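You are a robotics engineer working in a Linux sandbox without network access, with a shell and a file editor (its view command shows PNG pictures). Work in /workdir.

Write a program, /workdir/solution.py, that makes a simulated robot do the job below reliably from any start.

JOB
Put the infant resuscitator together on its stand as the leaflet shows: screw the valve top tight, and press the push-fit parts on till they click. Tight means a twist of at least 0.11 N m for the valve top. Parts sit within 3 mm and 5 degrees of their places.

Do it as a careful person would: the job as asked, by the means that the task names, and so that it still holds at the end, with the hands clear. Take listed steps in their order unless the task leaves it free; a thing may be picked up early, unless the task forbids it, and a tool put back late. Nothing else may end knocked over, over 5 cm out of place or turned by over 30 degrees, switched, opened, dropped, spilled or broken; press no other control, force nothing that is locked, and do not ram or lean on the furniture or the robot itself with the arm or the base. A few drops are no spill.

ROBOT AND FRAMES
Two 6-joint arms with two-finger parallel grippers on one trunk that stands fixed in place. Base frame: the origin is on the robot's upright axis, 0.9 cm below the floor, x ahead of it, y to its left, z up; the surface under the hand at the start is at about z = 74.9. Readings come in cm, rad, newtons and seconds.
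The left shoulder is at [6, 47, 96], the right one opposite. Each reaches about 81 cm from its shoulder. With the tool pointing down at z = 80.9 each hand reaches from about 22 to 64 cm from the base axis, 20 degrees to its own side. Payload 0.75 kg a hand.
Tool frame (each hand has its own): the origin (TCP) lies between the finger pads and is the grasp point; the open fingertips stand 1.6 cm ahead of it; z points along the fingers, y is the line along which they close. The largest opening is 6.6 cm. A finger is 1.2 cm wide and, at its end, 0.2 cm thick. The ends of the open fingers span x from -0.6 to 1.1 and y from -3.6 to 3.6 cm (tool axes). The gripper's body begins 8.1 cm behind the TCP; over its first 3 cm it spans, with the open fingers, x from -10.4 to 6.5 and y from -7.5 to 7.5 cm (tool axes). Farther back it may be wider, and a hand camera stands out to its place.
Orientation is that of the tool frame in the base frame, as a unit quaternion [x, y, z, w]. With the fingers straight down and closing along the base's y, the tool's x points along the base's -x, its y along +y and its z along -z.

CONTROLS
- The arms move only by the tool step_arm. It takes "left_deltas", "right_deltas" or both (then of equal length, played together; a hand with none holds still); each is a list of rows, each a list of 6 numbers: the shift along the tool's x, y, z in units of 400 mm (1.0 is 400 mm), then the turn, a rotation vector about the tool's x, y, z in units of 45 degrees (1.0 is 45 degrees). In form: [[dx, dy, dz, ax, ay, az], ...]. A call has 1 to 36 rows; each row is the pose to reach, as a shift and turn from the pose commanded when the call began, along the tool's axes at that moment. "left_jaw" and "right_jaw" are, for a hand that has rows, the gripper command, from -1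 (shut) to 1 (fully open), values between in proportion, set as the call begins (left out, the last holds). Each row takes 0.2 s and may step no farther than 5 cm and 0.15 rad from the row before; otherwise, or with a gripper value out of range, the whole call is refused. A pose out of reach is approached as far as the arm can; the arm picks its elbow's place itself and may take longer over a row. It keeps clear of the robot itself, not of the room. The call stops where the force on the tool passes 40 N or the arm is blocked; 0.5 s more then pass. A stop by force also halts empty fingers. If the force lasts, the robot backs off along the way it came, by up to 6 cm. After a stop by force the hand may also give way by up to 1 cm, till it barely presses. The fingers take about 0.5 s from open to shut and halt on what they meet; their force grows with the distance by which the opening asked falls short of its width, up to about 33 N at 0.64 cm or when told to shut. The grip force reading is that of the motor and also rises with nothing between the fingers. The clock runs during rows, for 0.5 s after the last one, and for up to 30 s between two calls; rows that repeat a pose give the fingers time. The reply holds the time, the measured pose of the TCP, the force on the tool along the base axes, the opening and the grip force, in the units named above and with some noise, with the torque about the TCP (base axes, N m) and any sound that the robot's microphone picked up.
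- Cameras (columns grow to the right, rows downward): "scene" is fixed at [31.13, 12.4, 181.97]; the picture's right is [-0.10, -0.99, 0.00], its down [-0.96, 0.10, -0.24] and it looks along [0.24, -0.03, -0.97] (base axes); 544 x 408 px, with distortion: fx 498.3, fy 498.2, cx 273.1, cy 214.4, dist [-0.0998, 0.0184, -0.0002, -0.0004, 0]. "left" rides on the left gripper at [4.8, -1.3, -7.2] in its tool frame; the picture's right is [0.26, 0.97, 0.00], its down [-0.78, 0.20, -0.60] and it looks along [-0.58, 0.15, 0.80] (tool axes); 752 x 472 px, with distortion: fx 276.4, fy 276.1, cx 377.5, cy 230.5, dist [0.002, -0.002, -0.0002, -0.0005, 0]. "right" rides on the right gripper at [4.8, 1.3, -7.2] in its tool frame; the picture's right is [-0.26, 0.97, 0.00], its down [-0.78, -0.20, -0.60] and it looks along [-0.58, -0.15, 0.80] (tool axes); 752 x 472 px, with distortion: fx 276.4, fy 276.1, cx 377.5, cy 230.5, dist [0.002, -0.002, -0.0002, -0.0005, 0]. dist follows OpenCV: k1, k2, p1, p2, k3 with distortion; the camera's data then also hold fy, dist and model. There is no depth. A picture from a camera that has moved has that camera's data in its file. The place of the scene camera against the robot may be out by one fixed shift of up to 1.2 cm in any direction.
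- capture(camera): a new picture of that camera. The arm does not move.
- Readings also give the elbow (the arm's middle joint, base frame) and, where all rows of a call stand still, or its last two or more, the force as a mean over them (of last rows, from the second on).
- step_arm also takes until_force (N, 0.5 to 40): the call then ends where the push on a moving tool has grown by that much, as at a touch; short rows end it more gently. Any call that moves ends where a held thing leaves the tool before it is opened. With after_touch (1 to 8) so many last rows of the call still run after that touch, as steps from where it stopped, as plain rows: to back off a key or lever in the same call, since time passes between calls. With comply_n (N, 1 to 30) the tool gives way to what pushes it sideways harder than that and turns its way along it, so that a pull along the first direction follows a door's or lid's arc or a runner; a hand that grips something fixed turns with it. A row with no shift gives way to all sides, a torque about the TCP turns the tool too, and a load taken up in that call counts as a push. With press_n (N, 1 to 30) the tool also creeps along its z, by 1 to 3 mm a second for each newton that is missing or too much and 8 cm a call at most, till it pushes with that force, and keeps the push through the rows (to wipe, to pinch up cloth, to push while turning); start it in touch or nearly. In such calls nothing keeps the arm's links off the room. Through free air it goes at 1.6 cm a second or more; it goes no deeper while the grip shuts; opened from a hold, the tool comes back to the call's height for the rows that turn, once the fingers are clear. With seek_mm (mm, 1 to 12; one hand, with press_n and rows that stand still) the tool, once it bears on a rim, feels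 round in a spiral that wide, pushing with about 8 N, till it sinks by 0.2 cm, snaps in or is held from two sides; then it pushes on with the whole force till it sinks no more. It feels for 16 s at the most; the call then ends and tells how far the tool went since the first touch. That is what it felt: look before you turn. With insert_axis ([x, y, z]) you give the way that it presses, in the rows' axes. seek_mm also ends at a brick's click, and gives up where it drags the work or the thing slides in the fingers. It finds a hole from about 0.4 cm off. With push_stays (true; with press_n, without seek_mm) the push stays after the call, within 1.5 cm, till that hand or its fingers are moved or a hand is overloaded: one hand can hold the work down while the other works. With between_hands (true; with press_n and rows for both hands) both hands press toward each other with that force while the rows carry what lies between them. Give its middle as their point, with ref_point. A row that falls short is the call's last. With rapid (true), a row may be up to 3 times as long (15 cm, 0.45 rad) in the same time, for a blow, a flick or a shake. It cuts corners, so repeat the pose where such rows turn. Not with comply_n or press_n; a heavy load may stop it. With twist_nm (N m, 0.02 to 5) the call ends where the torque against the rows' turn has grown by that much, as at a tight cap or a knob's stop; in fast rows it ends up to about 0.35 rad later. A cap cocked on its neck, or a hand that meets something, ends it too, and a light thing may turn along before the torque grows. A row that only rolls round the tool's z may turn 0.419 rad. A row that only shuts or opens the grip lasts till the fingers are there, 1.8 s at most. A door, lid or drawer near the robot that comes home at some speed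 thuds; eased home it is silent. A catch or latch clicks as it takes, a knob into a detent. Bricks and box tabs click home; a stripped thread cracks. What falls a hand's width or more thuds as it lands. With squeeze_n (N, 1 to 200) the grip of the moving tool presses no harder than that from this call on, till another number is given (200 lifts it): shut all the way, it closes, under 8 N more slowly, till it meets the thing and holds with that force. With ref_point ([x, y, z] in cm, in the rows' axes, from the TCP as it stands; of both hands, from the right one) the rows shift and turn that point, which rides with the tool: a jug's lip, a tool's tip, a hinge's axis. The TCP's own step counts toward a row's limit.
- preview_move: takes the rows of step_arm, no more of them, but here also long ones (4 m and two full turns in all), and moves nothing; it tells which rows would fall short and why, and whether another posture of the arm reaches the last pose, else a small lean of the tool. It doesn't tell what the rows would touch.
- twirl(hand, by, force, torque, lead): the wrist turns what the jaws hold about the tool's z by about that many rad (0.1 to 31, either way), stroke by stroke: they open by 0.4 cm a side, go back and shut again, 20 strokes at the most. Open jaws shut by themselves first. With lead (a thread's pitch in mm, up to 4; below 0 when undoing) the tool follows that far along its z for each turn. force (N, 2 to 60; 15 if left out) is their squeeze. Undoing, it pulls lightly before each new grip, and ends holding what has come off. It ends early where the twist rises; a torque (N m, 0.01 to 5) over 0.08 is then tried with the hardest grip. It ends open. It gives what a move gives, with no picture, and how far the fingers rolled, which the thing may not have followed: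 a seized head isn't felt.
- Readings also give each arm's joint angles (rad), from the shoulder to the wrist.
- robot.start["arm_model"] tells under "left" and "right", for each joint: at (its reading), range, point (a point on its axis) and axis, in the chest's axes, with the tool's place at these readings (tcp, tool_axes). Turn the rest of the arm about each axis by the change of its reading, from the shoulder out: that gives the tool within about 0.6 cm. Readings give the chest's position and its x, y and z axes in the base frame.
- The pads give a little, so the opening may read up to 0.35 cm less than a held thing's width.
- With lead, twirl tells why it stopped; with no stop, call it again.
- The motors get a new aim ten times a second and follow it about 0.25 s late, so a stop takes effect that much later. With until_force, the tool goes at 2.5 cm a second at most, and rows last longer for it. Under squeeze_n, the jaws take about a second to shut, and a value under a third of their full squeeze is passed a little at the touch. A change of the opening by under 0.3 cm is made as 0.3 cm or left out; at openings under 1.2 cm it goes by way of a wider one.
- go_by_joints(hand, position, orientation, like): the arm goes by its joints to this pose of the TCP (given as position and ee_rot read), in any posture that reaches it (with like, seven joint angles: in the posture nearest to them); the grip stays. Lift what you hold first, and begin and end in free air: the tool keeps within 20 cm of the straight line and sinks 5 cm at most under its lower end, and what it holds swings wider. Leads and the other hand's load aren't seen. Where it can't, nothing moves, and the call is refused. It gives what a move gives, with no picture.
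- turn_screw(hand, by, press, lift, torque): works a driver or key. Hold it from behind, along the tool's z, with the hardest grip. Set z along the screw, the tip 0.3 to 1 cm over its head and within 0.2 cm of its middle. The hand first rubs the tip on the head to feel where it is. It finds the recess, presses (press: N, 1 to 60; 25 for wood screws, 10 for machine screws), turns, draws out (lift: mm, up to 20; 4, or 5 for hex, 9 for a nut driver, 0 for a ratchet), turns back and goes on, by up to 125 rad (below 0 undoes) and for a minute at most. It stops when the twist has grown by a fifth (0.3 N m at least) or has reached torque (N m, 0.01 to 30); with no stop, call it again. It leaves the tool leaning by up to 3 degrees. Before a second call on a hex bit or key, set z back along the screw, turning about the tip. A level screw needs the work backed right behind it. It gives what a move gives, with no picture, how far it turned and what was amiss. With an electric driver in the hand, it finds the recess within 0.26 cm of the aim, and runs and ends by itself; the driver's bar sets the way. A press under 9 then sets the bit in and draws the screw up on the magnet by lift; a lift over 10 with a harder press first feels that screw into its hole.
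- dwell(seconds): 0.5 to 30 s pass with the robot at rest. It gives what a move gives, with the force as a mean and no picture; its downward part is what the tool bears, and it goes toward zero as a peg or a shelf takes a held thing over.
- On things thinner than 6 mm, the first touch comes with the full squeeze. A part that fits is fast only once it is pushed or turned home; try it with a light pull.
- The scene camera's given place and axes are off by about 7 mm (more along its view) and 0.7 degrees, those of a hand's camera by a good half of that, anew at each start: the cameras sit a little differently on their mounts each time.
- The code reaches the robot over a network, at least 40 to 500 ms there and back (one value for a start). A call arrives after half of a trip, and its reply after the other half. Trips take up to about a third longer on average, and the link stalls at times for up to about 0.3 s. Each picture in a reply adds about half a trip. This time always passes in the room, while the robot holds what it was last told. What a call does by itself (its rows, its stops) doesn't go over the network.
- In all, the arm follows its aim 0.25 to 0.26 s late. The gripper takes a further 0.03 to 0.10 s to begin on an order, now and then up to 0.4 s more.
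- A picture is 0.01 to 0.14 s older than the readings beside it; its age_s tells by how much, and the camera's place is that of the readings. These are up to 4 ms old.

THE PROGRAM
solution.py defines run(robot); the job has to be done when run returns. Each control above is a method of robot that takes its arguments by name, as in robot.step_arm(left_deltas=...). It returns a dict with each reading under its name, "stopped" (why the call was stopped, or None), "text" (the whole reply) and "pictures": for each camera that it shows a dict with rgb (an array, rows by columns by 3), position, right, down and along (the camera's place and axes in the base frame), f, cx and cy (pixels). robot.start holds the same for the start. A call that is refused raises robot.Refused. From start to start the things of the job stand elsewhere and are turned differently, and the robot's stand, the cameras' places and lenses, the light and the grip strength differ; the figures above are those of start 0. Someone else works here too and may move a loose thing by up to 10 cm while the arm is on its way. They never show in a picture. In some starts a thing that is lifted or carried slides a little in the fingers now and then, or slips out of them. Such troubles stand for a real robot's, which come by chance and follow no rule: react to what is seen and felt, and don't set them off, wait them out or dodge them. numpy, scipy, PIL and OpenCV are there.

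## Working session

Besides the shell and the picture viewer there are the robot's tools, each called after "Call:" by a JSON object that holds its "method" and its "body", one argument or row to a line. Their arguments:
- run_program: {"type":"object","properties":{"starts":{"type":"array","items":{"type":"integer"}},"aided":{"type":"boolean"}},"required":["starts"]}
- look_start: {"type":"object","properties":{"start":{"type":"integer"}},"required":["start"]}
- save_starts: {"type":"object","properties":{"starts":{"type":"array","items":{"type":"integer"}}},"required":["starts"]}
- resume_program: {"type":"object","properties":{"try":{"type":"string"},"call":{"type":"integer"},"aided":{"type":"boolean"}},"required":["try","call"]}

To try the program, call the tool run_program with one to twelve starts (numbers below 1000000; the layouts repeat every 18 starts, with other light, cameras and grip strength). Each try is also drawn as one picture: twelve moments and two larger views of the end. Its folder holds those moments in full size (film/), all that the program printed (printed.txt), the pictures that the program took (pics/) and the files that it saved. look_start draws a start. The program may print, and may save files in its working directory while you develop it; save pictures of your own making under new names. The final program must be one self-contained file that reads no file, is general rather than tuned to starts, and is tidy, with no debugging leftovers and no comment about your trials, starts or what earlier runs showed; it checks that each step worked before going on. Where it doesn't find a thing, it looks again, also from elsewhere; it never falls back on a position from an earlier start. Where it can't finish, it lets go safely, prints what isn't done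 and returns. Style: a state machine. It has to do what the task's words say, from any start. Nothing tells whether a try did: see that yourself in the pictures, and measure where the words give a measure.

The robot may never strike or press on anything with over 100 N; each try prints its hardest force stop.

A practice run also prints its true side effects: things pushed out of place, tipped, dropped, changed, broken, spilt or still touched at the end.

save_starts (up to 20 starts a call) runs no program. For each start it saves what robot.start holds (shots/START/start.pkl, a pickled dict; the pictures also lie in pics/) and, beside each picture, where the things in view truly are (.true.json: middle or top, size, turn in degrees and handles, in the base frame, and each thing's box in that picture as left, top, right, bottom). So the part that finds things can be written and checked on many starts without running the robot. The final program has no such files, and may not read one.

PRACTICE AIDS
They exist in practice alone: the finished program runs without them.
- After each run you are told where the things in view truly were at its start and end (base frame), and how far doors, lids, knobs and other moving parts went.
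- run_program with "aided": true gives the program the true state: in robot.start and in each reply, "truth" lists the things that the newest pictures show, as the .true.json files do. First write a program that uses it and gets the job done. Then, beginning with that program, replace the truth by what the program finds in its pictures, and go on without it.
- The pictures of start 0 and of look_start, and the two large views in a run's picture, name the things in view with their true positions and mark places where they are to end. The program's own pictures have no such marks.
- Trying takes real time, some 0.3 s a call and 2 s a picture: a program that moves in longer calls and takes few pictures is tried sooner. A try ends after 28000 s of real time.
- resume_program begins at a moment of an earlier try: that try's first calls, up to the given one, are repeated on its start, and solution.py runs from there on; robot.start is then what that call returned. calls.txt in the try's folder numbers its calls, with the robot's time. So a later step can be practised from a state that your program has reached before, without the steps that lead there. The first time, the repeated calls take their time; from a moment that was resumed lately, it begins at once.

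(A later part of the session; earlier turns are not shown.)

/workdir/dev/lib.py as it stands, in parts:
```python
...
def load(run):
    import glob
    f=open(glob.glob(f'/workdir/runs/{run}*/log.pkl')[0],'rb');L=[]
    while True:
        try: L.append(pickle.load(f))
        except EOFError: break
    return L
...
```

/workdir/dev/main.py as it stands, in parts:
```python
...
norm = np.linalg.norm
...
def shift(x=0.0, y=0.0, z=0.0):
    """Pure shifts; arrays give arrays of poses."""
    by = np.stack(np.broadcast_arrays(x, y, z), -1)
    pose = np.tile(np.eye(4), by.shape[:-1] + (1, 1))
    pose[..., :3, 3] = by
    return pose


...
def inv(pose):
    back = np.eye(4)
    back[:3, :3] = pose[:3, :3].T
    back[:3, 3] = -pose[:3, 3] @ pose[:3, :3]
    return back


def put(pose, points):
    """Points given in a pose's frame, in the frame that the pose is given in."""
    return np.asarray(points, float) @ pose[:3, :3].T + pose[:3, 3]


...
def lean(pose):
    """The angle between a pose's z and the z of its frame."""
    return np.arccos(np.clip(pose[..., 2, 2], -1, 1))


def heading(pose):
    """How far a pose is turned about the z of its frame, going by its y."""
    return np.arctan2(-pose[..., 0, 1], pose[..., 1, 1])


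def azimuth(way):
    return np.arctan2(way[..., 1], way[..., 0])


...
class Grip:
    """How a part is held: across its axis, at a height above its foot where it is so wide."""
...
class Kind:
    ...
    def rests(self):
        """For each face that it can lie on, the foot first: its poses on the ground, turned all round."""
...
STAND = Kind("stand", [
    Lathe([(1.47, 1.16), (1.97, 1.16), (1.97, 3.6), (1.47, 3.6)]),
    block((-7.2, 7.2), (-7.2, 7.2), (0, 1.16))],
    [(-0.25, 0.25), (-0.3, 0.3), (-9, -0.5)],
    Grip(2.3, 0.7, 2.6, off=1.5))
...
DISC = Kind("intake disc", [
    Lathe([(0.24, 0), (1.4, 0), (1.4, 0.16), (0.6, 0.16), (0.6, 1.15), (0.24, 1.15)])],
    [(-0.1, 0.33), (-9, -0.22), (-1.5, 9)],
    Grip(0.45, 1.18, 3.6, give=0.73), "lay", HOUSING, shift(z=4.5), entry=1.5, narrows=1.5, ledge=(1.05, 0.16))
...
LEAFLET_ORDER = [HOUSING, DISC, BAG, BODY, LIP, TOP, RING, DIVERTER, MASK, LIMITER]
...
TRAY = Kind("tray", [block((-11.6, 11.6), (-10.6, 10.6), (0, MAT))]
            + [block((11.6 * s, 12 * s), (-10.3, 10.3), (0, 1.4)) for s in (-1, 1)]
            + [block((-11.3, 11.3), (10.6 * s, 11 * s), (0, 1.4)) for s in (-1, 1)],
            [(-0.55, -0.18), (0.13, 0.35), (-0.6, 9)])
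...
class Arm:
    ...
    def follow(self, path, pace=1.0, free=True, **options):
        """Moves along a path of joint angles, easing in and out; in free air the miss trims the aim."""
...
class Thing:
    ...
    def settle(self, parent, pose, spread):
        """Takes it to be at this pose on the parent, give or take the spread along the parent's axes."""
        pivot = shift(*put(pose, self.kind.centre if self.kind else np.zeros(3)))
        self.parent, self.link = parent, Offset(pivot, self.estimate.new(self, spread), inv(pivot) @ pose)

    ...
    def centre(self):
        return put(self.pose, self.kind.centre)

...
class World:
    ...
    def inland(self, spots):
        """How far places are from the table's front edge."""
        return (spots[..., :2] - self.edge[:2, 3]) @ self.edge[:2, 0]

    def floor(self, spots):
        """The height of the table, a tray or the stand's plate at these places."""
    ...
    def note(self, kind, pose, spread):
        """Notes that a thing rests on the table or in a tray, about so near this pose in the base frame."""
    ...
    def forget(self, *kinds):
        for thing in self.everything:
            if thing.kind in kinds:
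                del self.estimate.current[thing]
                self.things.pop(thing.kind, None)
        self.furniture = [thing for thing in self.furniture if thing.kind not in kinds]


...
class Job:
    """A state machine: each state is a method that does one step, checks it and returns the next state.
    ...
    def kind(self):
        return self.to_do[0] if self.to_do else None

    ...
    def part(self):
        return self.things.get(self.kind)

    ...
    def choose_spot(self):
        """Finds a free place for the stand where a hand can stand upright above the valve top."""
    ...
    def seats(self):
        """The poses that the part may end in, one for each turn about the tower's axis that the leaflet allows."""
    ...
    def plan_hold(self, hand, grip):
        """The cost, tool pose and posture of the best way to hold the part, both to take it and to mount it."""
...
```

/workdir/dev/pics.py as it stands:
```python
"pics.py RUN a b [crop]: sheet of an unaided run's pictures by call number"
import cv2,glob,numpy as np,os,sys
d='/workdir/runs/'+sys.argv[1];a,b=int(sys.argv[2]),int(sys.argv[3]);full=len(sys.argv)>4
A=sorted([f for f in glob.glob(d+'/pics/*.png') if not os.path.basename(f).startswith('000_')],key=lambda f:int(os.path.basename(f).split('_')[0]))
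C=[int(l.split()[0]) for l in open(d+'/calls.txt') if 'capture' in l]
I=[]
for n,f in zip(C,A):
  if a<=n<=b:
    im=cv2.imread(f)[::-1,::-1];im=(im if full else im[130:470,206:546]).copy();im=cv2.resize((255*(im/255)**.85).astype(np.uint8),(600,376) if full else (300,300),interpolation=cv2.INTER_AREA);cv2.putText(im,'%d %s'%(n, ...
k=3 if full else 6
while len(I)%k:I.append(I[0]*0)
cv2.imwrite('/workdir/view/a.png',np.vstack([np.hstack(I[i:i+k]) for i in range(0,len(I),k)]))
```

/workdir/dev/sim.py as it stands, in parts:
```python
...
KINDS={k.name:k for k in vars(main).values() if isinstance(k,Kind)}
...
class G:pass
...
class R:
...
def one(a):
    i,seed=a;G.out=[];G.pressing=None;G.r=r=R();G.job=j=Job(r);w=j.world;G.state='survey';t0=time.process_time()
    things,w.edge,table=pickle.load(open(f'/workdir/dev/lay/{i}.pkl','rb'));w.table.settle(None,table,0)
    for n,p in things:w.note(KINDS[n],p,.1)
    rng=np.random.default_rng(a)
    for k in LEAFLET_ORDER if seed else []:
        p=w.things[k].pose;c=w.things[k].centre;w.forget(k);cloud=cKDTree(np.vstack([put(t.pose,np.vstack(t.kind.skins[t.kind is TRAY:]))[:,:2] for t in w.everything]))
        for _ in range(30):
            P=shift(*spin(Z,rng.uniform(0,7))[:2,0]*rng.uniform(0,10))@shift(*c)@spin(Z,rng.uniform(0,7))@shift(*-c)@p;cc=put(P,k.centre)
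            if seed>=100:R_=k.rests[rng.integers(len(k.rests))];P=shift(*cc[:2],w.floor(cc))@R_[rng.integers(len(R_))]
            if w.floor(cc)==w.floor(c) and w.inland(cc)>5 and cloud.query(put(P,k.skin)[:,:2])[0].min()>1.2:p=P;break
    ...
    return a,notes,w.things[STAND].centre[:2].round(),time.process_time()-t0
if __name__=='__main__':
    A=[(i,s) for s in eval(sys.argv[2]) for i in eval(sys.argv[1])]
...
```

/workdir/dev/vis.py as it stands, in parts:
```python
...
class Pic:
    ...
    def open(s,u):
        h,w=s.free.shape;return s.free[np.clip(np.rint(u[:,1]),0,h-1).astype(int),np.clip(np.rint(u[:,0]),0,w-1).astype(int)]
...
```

```bash
cd /workdir; cat dev/cfg0.py; echo ------; cat dev/cfg_drop.py; echo ------; cat dev/harness.py; echo -----; grep -n "def set_jaw" -A22 src/c_arm.py; grep -n "^FINGER" -A4 src/*.py
```

```text
from harness import *
RESUME=None
def stop(job,name): return name=='recover' and job.tries['recover',len(job.to_do)]>3
------
"dev only: lets parts fall on purpose, to exercise the recovery"
from harness import *
RESUME=None
def stop(job,name): return False
PLAN={160:{DISC:.1,RING:.3},161:{LIP:.1,RING:.5,MASK:.3},162:{HOUSING:.4,RING:.15,LIMITER:.3},163:{DISC:.5,TOP:.2,DIVERTER:.3},
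      164:{BAG:.2,LIP:.4,RING:.7},165:{BODY:.3,RING:.25},166:{DISC:.3,LIP:.6,MASK:.1},167:{HOUSING:.1,TOP:.5,RING:.4},
      168:{BAG:.5,DIVERTER:.15,LIMITER:.6},169:{BODY:.6,LIP:.25},170:{DISC:.8,RING:.6},171:{HOUSING:.8,MASK:.6,DIVERTER:.6}}
try: TODO=dict(PLAN.get(int(os.getcwd().split('start')[1]),{}))
except Exception: TODO={}
_drive=Arm.drive
def drive(self,aims,*a,**k):
    j=G.job
    if j and getattr(G,'state','')=='carry' and self is j.hand.arm and j.kind in TODO and len(aims)>4:
        n=max(int(len(aims)*TODO.pop(j.kind)),1)
        _drive(self,aims[:n]);_drive(self,[self.aim]*5,jaw=6.6);_drive(self,[self.aim]*5,jaw=0);log('  !! DROPPED',j.kind.name,j.part.centre)
        self.anchor();return 'dropped on purpose'
    return _drive(self,aims,*a,**k)
Arm.drive=drive
------
"""dev wrapper: records calls, checkpoints states, logs errors against truth. Config in /workdir/dev/cfg.py"""
import main, lib, pickle, os, time, glob, traceback, importlib
from main import *
np.set_printoptions(precision=2,suppress=True,linewidth=220)
NAMES={'stand':'resuscitator stand','bag':'resuscitator bag','leaflet':'resuscitator leaflet'}
KINDS={k.name:k for k in vars(main).values() if isinstance(k,Kind)}
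Kind.__reduce__=lambda s:(kind_named,(s.name,))
def kind_named(n): return KINDS[n]
Link.__getstate__=lambda s:{k:(v if k!='reply' else {a:b for a,b in v.items() if a!='pictures'}) for k,v in s.__dict__.items() if k!='robot'}
Link.pops=0;Arm.anchored=True;Arm.gripping=False
Hand.__getstate__=lambda s:dict(s.__dict__,picture=None)
class G: truth={};f=None;rec=None;pic=0;t0=0;job=None;k=0
def log(*a): print(G.rec.n-1,*a,file=G.f,flush=True)
main.print=lambda *a:(log('PRINT',*a),print(*a))
main.dbg=lambda *a:log('   dbg',*[np.round(x,2) if isinstance(x,float) else x for x in a])
main.truth=lambda k:(lambda t:t and '%s %s yaw %d tilt %d'%(k.name,t['centre'],t['yaw'],t['tilt']))(tr(k))
def tcentre(kind,t): return np.array([{'valve body':2,'exhaust diverter':.55}.get(kind.name,0),0,t['size'][2]/2])
def tr(kind): return G.truth.get(NAMES.get(kind.name,kind.name))
def truepose(kind,t):
    R=spin(Z,np.radians(t['yaw'])+{'exhaust diverter':np.pi,'leaflet':np.pi/2}.get(kind.name,0))@spin(Y,np.radians(t['tilt']))
    return shift(*t['centre'])@R@shift(*-tcentre(kind,t))
def overlay(pic,kind,pose,screens,text,size=240):
    o=Outline(pic,kind,pose,screens,3.);cc=put(pose,kind.centre);c=pic.pixels(cc);h=max(kind.size*pic.f/max(cc[2],3)*1.15,16)
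    im,M=lib.crop((255*(pic.rgb/255)**.75).astype(np.uint8),c,h,size)
    for p,w in zip(o.pixels@M[:,:2].T+M[:,2],o.weights): cv2.circle(im,tuple(int(v) for v in np.rint(p*8)),6,(255,0,255) if w>.3 else (255,255,0),-1,cv2.LINE_AA,3)
    if pic.camera.parent: im=im[::-1,::-1].copy()
    im[:14]//=3;cv2.putText(im,text,(2,11),0,.4,(255,255,255),1,cv2.LINE_AA);return im
_pic=Link.picture
def picture(self,camera):
    o=self.robot.capture(camera=camera);self.listen(o)
    if o.get('heard'):log('  !! heard in capture',o['heard'])
    for n,t in lib.truth(o).items():
        old=G.truth.get(n);j=G.job;k=KINDS.get({v:k for k,v in NAMES.items()}.get(n,n));T=j and j.things.get(k)
        if old and norm(np.subtract(t['centre'],old['centre']))>1 and not (T and k is j.kind and T.parent is not j.world.table): log('  !! MOVED',n,old['centre'],t['centre'],t.get('tilt'))
    G.truth.update(lib.truth(o));o['pictures'][camera].update(cam=camera,n=G.rec.n-1);return o['pictures'][camera]
Link.picture=picture
_measure=World.measure
_track=main.track
def track(*a,**k): G.last=a[:5];return _track(*a,**k)
main.track=track
def measure(self,pic,thing,*a,**k):
    c0=thing.centre;fit=_measure(self,pic,thing,*a,**k);t=tr(thing.kind);P=thing.pose
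    if fit.share>0.02:
        _,shape,exp,doubt,scr=G.last
        pickle.dump(dict(n=pic.data['n'],cam=pic.data['cam'],white=pic.white,kind=thing.kind.name,squash=None if shape is thing.kind else shape.solids[0].place,exp=exp,doubt=doubt,scr=[(next((k.name for k in KINDS.values() if k.solids is s),s),e) for s,e in scr],pose=fit.pose,q=fit.quality,share=fit.share,err=t and put(P,tcentre(thing.kind,t))-t['centre'],state=G.state,held=thing.parent in self.hands,loose=thing.parent is self.table),G.seen);G.seen.flush()
        log('   see',pic.data['cam'],thing.kind.name,'q %.2f sh %.2f d %.0f'%(fit.quality,fit.share,norm(fit.pose[:3,3])),'moved',thing.centre-c0,*(('err',put(P,tcentre(thing.kind,t))-t['centre'],'tilt %.1f/%d'%(np.degrees(lean(P)),t['tilt'])) if t else ('tilt %.1f'%np.degrees(lean(P)),)))
        G.k+=1;cv2.imwrite('fits/%04d_%04d.jpg'%(G.rec.n-1,G.k),overlay(pic,thing.kind,fit.pose,self.screens(pic,thing),'%d %s %s %.2f'%(G.rec.n-1,pic.data['cam'][0],thing.kind.name,fit.quality))[...,::-1])
    return fit
World.measure=measure
_call=Link.call
def call(self,name,**kw):
    o=_call(self,name,**kw)
    x=[l for l in o['text'].split('\n') if not l.startswith(('left_','right_','chest','time','right joints','left joints','stops so'))]
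    if x:log('  !!',x)
    return o
Link.call=call
_jaw=Arm.set_jaw
def set_jaw(self,*a,**k):
    _jaw(self,*a,**k);log('   jaw',self.side,a,'gap',self.gap,'force',self.grip_force)
Arm.set_jaw=set_jaw
_follow=Arm.follow
def follow(self,path,pace=1.,free=True,**k):
    q=self.q.copy();_follow(self,path,pace,free,**k)
    if free: print(self.side=='left' and 1 or 0,*q,*path[-1],*self.aim,*self.q,*self.urge,file=open('moves.txt','a'))
Arm.follow=follow
_line=Hand.line
def line(self,pose,*a,**k):
    r=_line(self,pose,*a,**k);log('   line',self.side,'miss',put(self.pose,TIP)-put(pose,TIP),'q',self.q,'dq',np.round(1000*(self.q-self.arm.ik(pose,self.q)),1),'lean %.0f'%np.degrees(np.pi-lean(pose)));return r
Hand.line=line
_step=Job.step
def step(self,state):
    n=G.rec.n-1;G.state=name=state.__name__
    log('STATE',name,self.kind.name if self.to_do else '','t %.0f cpu %.0f'%(self.link.reply['time_s'],time.process_time()-G.t0))
    pickle.dump((self,name,G.truth),open('ck/%04d_%s.pkl'%(n,name),'wb'))
    if G.cfg.stop(self,name): return None
    return _step(self,state)
Job.step=step
_note=World.note
def note(self,kind,pose,spread):
    new=kind not in self.things;T=_note(self,kind,pose,spread);t=tr(kind)
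    if new: log('   found',kind.name,T.centre,'tilt %.0f'%np.degrees(lean(pose)),*(('true',t['centre'],t['tilt']) if t else ()))
    return T
World.note=note
def run(robot,resume=None,rec=None):
    import cfg;G.cfg=cfg;G.t0=time.process_time()
    for d in('fits','ck'):os.makedirs(d,exist_ok=True)
    G.f=open('log.txt','w');G.seen=open('seen.pkl','wb');G.rec=robot=rec or lib.Rec(robot)
    try:
        if resume or robot.start['time_s']>0:
            r,n,*nm=resume or cfg.RESUME
            job,name,G.truth=pickle.load(open(sorted(glob.glob(f'/workdir/runs/{r}*/ck/{n:04d}_{nm[0] if nm else ""}*.pkl'),key=os.path.getmtime)[0],'rb'));job.link.robot=robot;robot.n=n+1;G.job=job
            job.run(getattr(job,getattr(cfg,'STATE',None) or name))
        else:
            G.truth=lib.truth(robot.start);G.job=job=Job(robot);job.run(job.survey)
    except Exception:
        log(traceback.format_exc());print(traceback.format_exc()[-150:])
    log('END cpu %.0f'%(time.process_time()-G.t0))
-----
167:    def set_jaw(self, opening, squeeze=200.0):
168-        stopped = self.drive([self.aim] * (5 if squeeze >= 30 else 12), jaw=opening, squeeze_n=squeeze)
169-        if stopped:
170-            self.drive([self.aim] * 8, jaw=opening, squeeze_n=squeeze)
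171-
172-
173-class Link:
174-    """The calls to the robot; keeps both arms' readings up to date and counts the clicks that are heard."""
175-
176-    def __init__(self, robot):
177-        self.robot, self.reply, self.clicks, self.pops = robot, robot.start, 0, 0
178-        self.arms = [Arm(self, "left"), Arm(self, "right")]
179-
180-    def call(self, name, **arguments):
181-        try:
182-            self.reply = getattr(self.robot, name)(**arguments)
183-        except self.robot.Refused as refusal:
184-            raise Trouble(f"{name} was refused: {refusal}") from refusal
185-        self.listen(self.reply)
186-        for arm in self.arms:
187-            arm.read(self.reply)
188-        return self.reply
189-
src/c_arm.py:13:FINGER = [(1.6, -0.224, 0.746, 0.0, 0.165, 0.165), (-2.5, -1.683, 1.562, 0.398, 1.6, 1.979),
src/c_arm.py-14-          (-3.6, -2.1, 2.0, 0.5, 2.0, 2.9), (-4.8, -2.5, 2.2, 0.6, 2.4, 3.1), (-6.5, -2.6, 2.0, 0.8, 2.6, 2.6),
src/c_arm.py-15-          (-9.0, -2.6, 2.2, 0.8, 3.0, 3.0)]
src/c_arm.py-16-
src/c_arm.py-17-
```

```bash
cd /workdir/dev; cat > fallen.py <<'E'
"fallen.py N: how often a part that fell on its way to the stand can be taken again"
from sim import *
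def world(i):
    G.out=[];G.pressing=None;G.notes=[];G.r=r=R();G.job=j=Job(r);w=j.world;G.state='survey'
    things,w.edge,table=pickle.load(open(f'/workdir/dev/lay/{i}.pkl','rb'));w.table.settle(None,table,0)
    for n,p in things:w.note(KINDS[n],p,.1)
    for h in j.hands:h.arm.follow([h.rest])
    if j.choose_spot()==j.pull_stand:
        s=w.things[STAND];w.note(STAND,shift(*j.spot-s.centre[:2])@s.pose,.1)
    return j,w
def mount(j):
    k=j.kind;w=j.world;w.things[k].settle(w.things[k.on],inv(w.things[k.on].pose)@j.seats()[0],0);j.to_do.pop(0)
def cases(j,rng,n):
    w=j.world;k=j.kind;c=j.part.centre;s=w.things[STAND].centre;w.forget(k)
    cloud=cKDTree(np.vstack([put(t.pose,np.vstack(t.kind.skins[:1] if t.kind is STAND else t.kind.skins[t.kind is TRAY:]))[:,:2] for t in w.everything]))
    out=[]
    while len(out)<n:
        cc=c+(s-c)*rng.uniform(0,.9)+rng.normal(0,4,3);f=rng.integers(len(k.rests));R_=k.rests[f]
        P=shift(*cc[:2],w.floor(cc))@R_[rng.integers(len(R_))];sk=put(P,k.skin)
        if w.inland(cc)>2 and cloud.query(sk[:,:2])[0].min()>.6 and np.ptp(w.floor(sk))==0:out.append((f,P))
    return out
def can(j):
    k=j.kind;grips=[k.capsized] if k.capsized and lean(j.part.pose)>2.4 else [k.grip,*k.spares]
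    return any(np.isfinite(j.plan_hold(h,g)[0]) for h in sorted(j.hands,key=lambda h:norm(j.part.centre-h.arm.shoulder)) for g in grips)
def lay(i):
    j,w=world(i);rng=np.random.default_rng(i);res=[]
    while j.to_do:
        k=j.kind
        for f,P in cases(j,rng,int(sys.argv[1])):
            w.note(k,P,.1);res.append((i,k.name,f,P,can(j),min(norm((j.part.centre-h.arm.shoulder)[:2]) for h in j.hands)))
        mount(j)
    return res
if __name__=='__main__':
    res=sum(mp.Pool(2).map(lay,range(18)),[]);pickle.dump(res,open('/tmp/fallen.pkl','wb'))
    for k in LEAFLET_ORDER:
        print(k.name,*['lean %.0f: %d/%d;'%(np.degrees(lean(k.rests[f][0])),sum(r[4] for r in res if r[1:3]==(k.name,f)),sum(1 for r in res if r[1:3]==(k.name,f))) for f in range(len(k.rests))])
    print(np.mean([r[4] for r in res]))
E
time OMP_NUM_THREADS=1 OPENBLAS_NUM_THREADS=1 timeout 560 python fallen.py 8
```

```text
intake housing lean 0: 31/31; lean 69: 28/28; lean 90: 31/31; lean 123: 29/29; lean 180: 25/25;
intake disc lean 0: 47/47; lean 180: 50/51; lean 129: 46/46;
bag lean 0: 64/64; lean 90: 25/25; lean 180: 55/55;
valve body lean 0: 18/18; lean 90: 20/23; lean 90: 22/23; lean 180: 21/21; lean 21: 21/21; lean 90: 18/18; lean 104: 20/20;
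lip valve lean 0: 50/50; lean 115: 40/40; lean 180: 54/54;
valve top lean 0: 49/49; lean 108: 39/39; lean 180: 56/56;
membrane ring lean 0: 35/35; lean 180: 43/43; lean 116: 66/66;
exhaust diverter lean 0: 21/21; lean 180: 14/14; lean 90: 12/12; lean 90: 18/18; lean 90: 20/20; lean 90: 17/17; lean 90: 24/24; lean 90: 18/18;
face mask lean 0: 48/48; lean 180: 52/52; lean 68: 44/44;
pressure limiter lean 0: 34/34; lean 90: 33/34; lean 146: 40/41; lean 180: 35/35;
0.9951388888888889
real	8m14.033s
user	15m38.965s
sys	0m1.031s
```

```bash
cd /workdir/dev; cat > f247.py <<'E'
from fallen import *
j,w=world(13);print(w.things[DISC].centre,w.things[STAND].centre,[ (t.kind.name,t.centre,np.degrees(heading(t.pose))) for t in w.furniture]);mount(j)
d=w.things[DISC].centre-[66.4,23.6,0]
R_=DISC.rests[2]
for P in R_:
    c=np.array([66.2+d[0],14.2+d[1],0]);P=shift(*c[:2],w.floor(c))@P;w.note(DISC,P,.1)
    h=j.hands[0]
    print('%4.0f'%np.degrees(azimuth(P[:3,2])),[round(j.plan_hold(h,g)[0],1) for g in (DISC.grip,Grip(0.45,1.18,2.2,give=.73),Grip(0.3,1.18,2.2,give=.73),Grip(0.08,2.8,4.0,give=2))])
E
OMP_NUM_THREADS=1 timeout 500 python f247.py
python - <<'E'
import pickle,numpy as np
for r in pickle.load(open('/tmp/fallen.pkl','rb')):
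    if not r[4]:print(r[:3],r[3][:3,3].round(1),round(r[5]))
E
```

```text
[66.26 23.28 74.27] [44.15 -7.42 76.07] [('tray', array([ 50.96, -33.93,  74.11]), np.float64(84.65051277021773)), ('tray', array([52.8 , 25.31, 74.1 ]), np.float64(103.18883876965288)), ('leaflet', array([ 80.25, -30.96,  82.55]), np.float64(-11.45842605030939))]
   0 [np.float64(28.0), np.float64(27.0), np.float64(26.8), np.float64(28.0)]
  15 [inf, inf, np.float64(27.5), inf]
  30 [inf, inf, np.float64(27.5), inf]
  45 [inf, inf, np.float64(26.6), inf]
  60 [inf, inf, np.float64(25.5), inf]
  75 [inf, np.float64(23.9), np.float64(23.4), inf]
  90 [inf, np.float64(22.1), np.float64(21.9), np.float64(22.0)]
 105 [np.float64(21.8), np.float64(20.7), np.float64(20.5), np.float64(20.4)]
 120 [np.float64(19.4), np.float64(19.4), np.float64(19.3), np.float64(19.0)]
 135 [np.float64(20.1), np.float64(19.9), np.float64(19.5), np.float64(19.0)]
 150 [np.float64(20.1), np.float64(20.5), np.float64(20.3), np.float64(19.7)]
 165 [inf, inf, np.float64(20.4), np.float64(19.5)]
 180 [inf, inf, inf, inf]
-165 [inf, inf, inf, inf]
-150 [inf, inf, inf, inf]
-135 [inf, inf, inf, inf]
-120 [inf, inf, inf, inf]
-105 [inf, inf, inf, inf]
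 -90 [inf, inf, inf, inf]
 -75 [inf, np.float64(26.5), np.float64(26.2), inf]
 -60 [np.float64(26.5), np.float64(26.5), np.float64(26.5), np.float64(26.3)]
 -45 [np.float64(26.0), np.float64(25.9), np.float64(25.7), np.float64(25.6)]
 -30 [np.float64(25.8), np.float64(25.8), np.float64(25.7), np.float64(25.8)]
 -15 [np.float64(26.3), np.float64(26.0), np.float64(26.0), np.float64(26.3)]
(4, 'pressure limiter', np.int64(2)) [ 66.5 -27.5  76.1] 64
(6, 'valve body', np.int64(1)) [61.6  6.3 76.9] 68
(9, 'valve body', np.int64(1)) [42.8  5.3 75.3] 54
(11, 'valve body', np.int64(2)) [46.6  1.7 76. ] 61
(11, 'valve body', np.int64(1)) [58.1 10.5 76. ] 64
(13, 'intake disc', np.int64(1)) [63.8  4.1 74.9] 72
(13, 'pressure limiter', np.int64(1)) [50.7 -5.2 75.9] 60
```

```bash
cd /workdir; for s in 238 241 258; do echo $s; grep go_by runs/053_start$s/calls.txt | tr '\n' ';'; grep dwell runs/053_start$s/calls.txt | tail -1; done; grep -n "footprints\|free_spots" src/*.py
```

```text
238
1 0.9 s go_by_joints;4 10.7 s go_by_joints;39 130.5 s go_by_joints;40 131.6 s go_by_joints;611 1410.7 s go_by_joints;612 1411.6 s go_by_joints;648 1519.9 s go_by_joints;649 1520.9 s go_by_joints;545 1257.8 s dwell
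241
1 0.9 s go_by_joints;4 10.1 s go_by_joints;604 1353.7 s go_by_joints;605 1354.7 s go_by_joints;539 1208.3 s dwell
258
1 0.9 s go_by_joints;5 13.3 s go_by_joints;134 355.6 s go_by_joints;135 356.7 s go_by_joints;727 1595.8 s go_by_joints;728 1596.8 s go_by_joints;654 1434.2 s dwell
src/f_world.py:69:    def footprints(self, hand):
src/f_world.py:74:    def free_spots(self, hand, room):
src/f_world.py:78:        free = np.minimum(cKDTree(self.footprints(hand)).query(spots[:, :2])[0], self.inland(spots) - 4)
src/h_job.py:390:        against = self.world.footprints(hand)
src/h_job.py:424:        spots = self.world.free_spots(hand, kind.size + 3)[:6]
```

```bash
cd /workdir; python dev/pics.py 053_start258 700 790; cp view/a.png view/b.png; python dev/pics.py 053_start238 598 690
```

```text
(no output)
```

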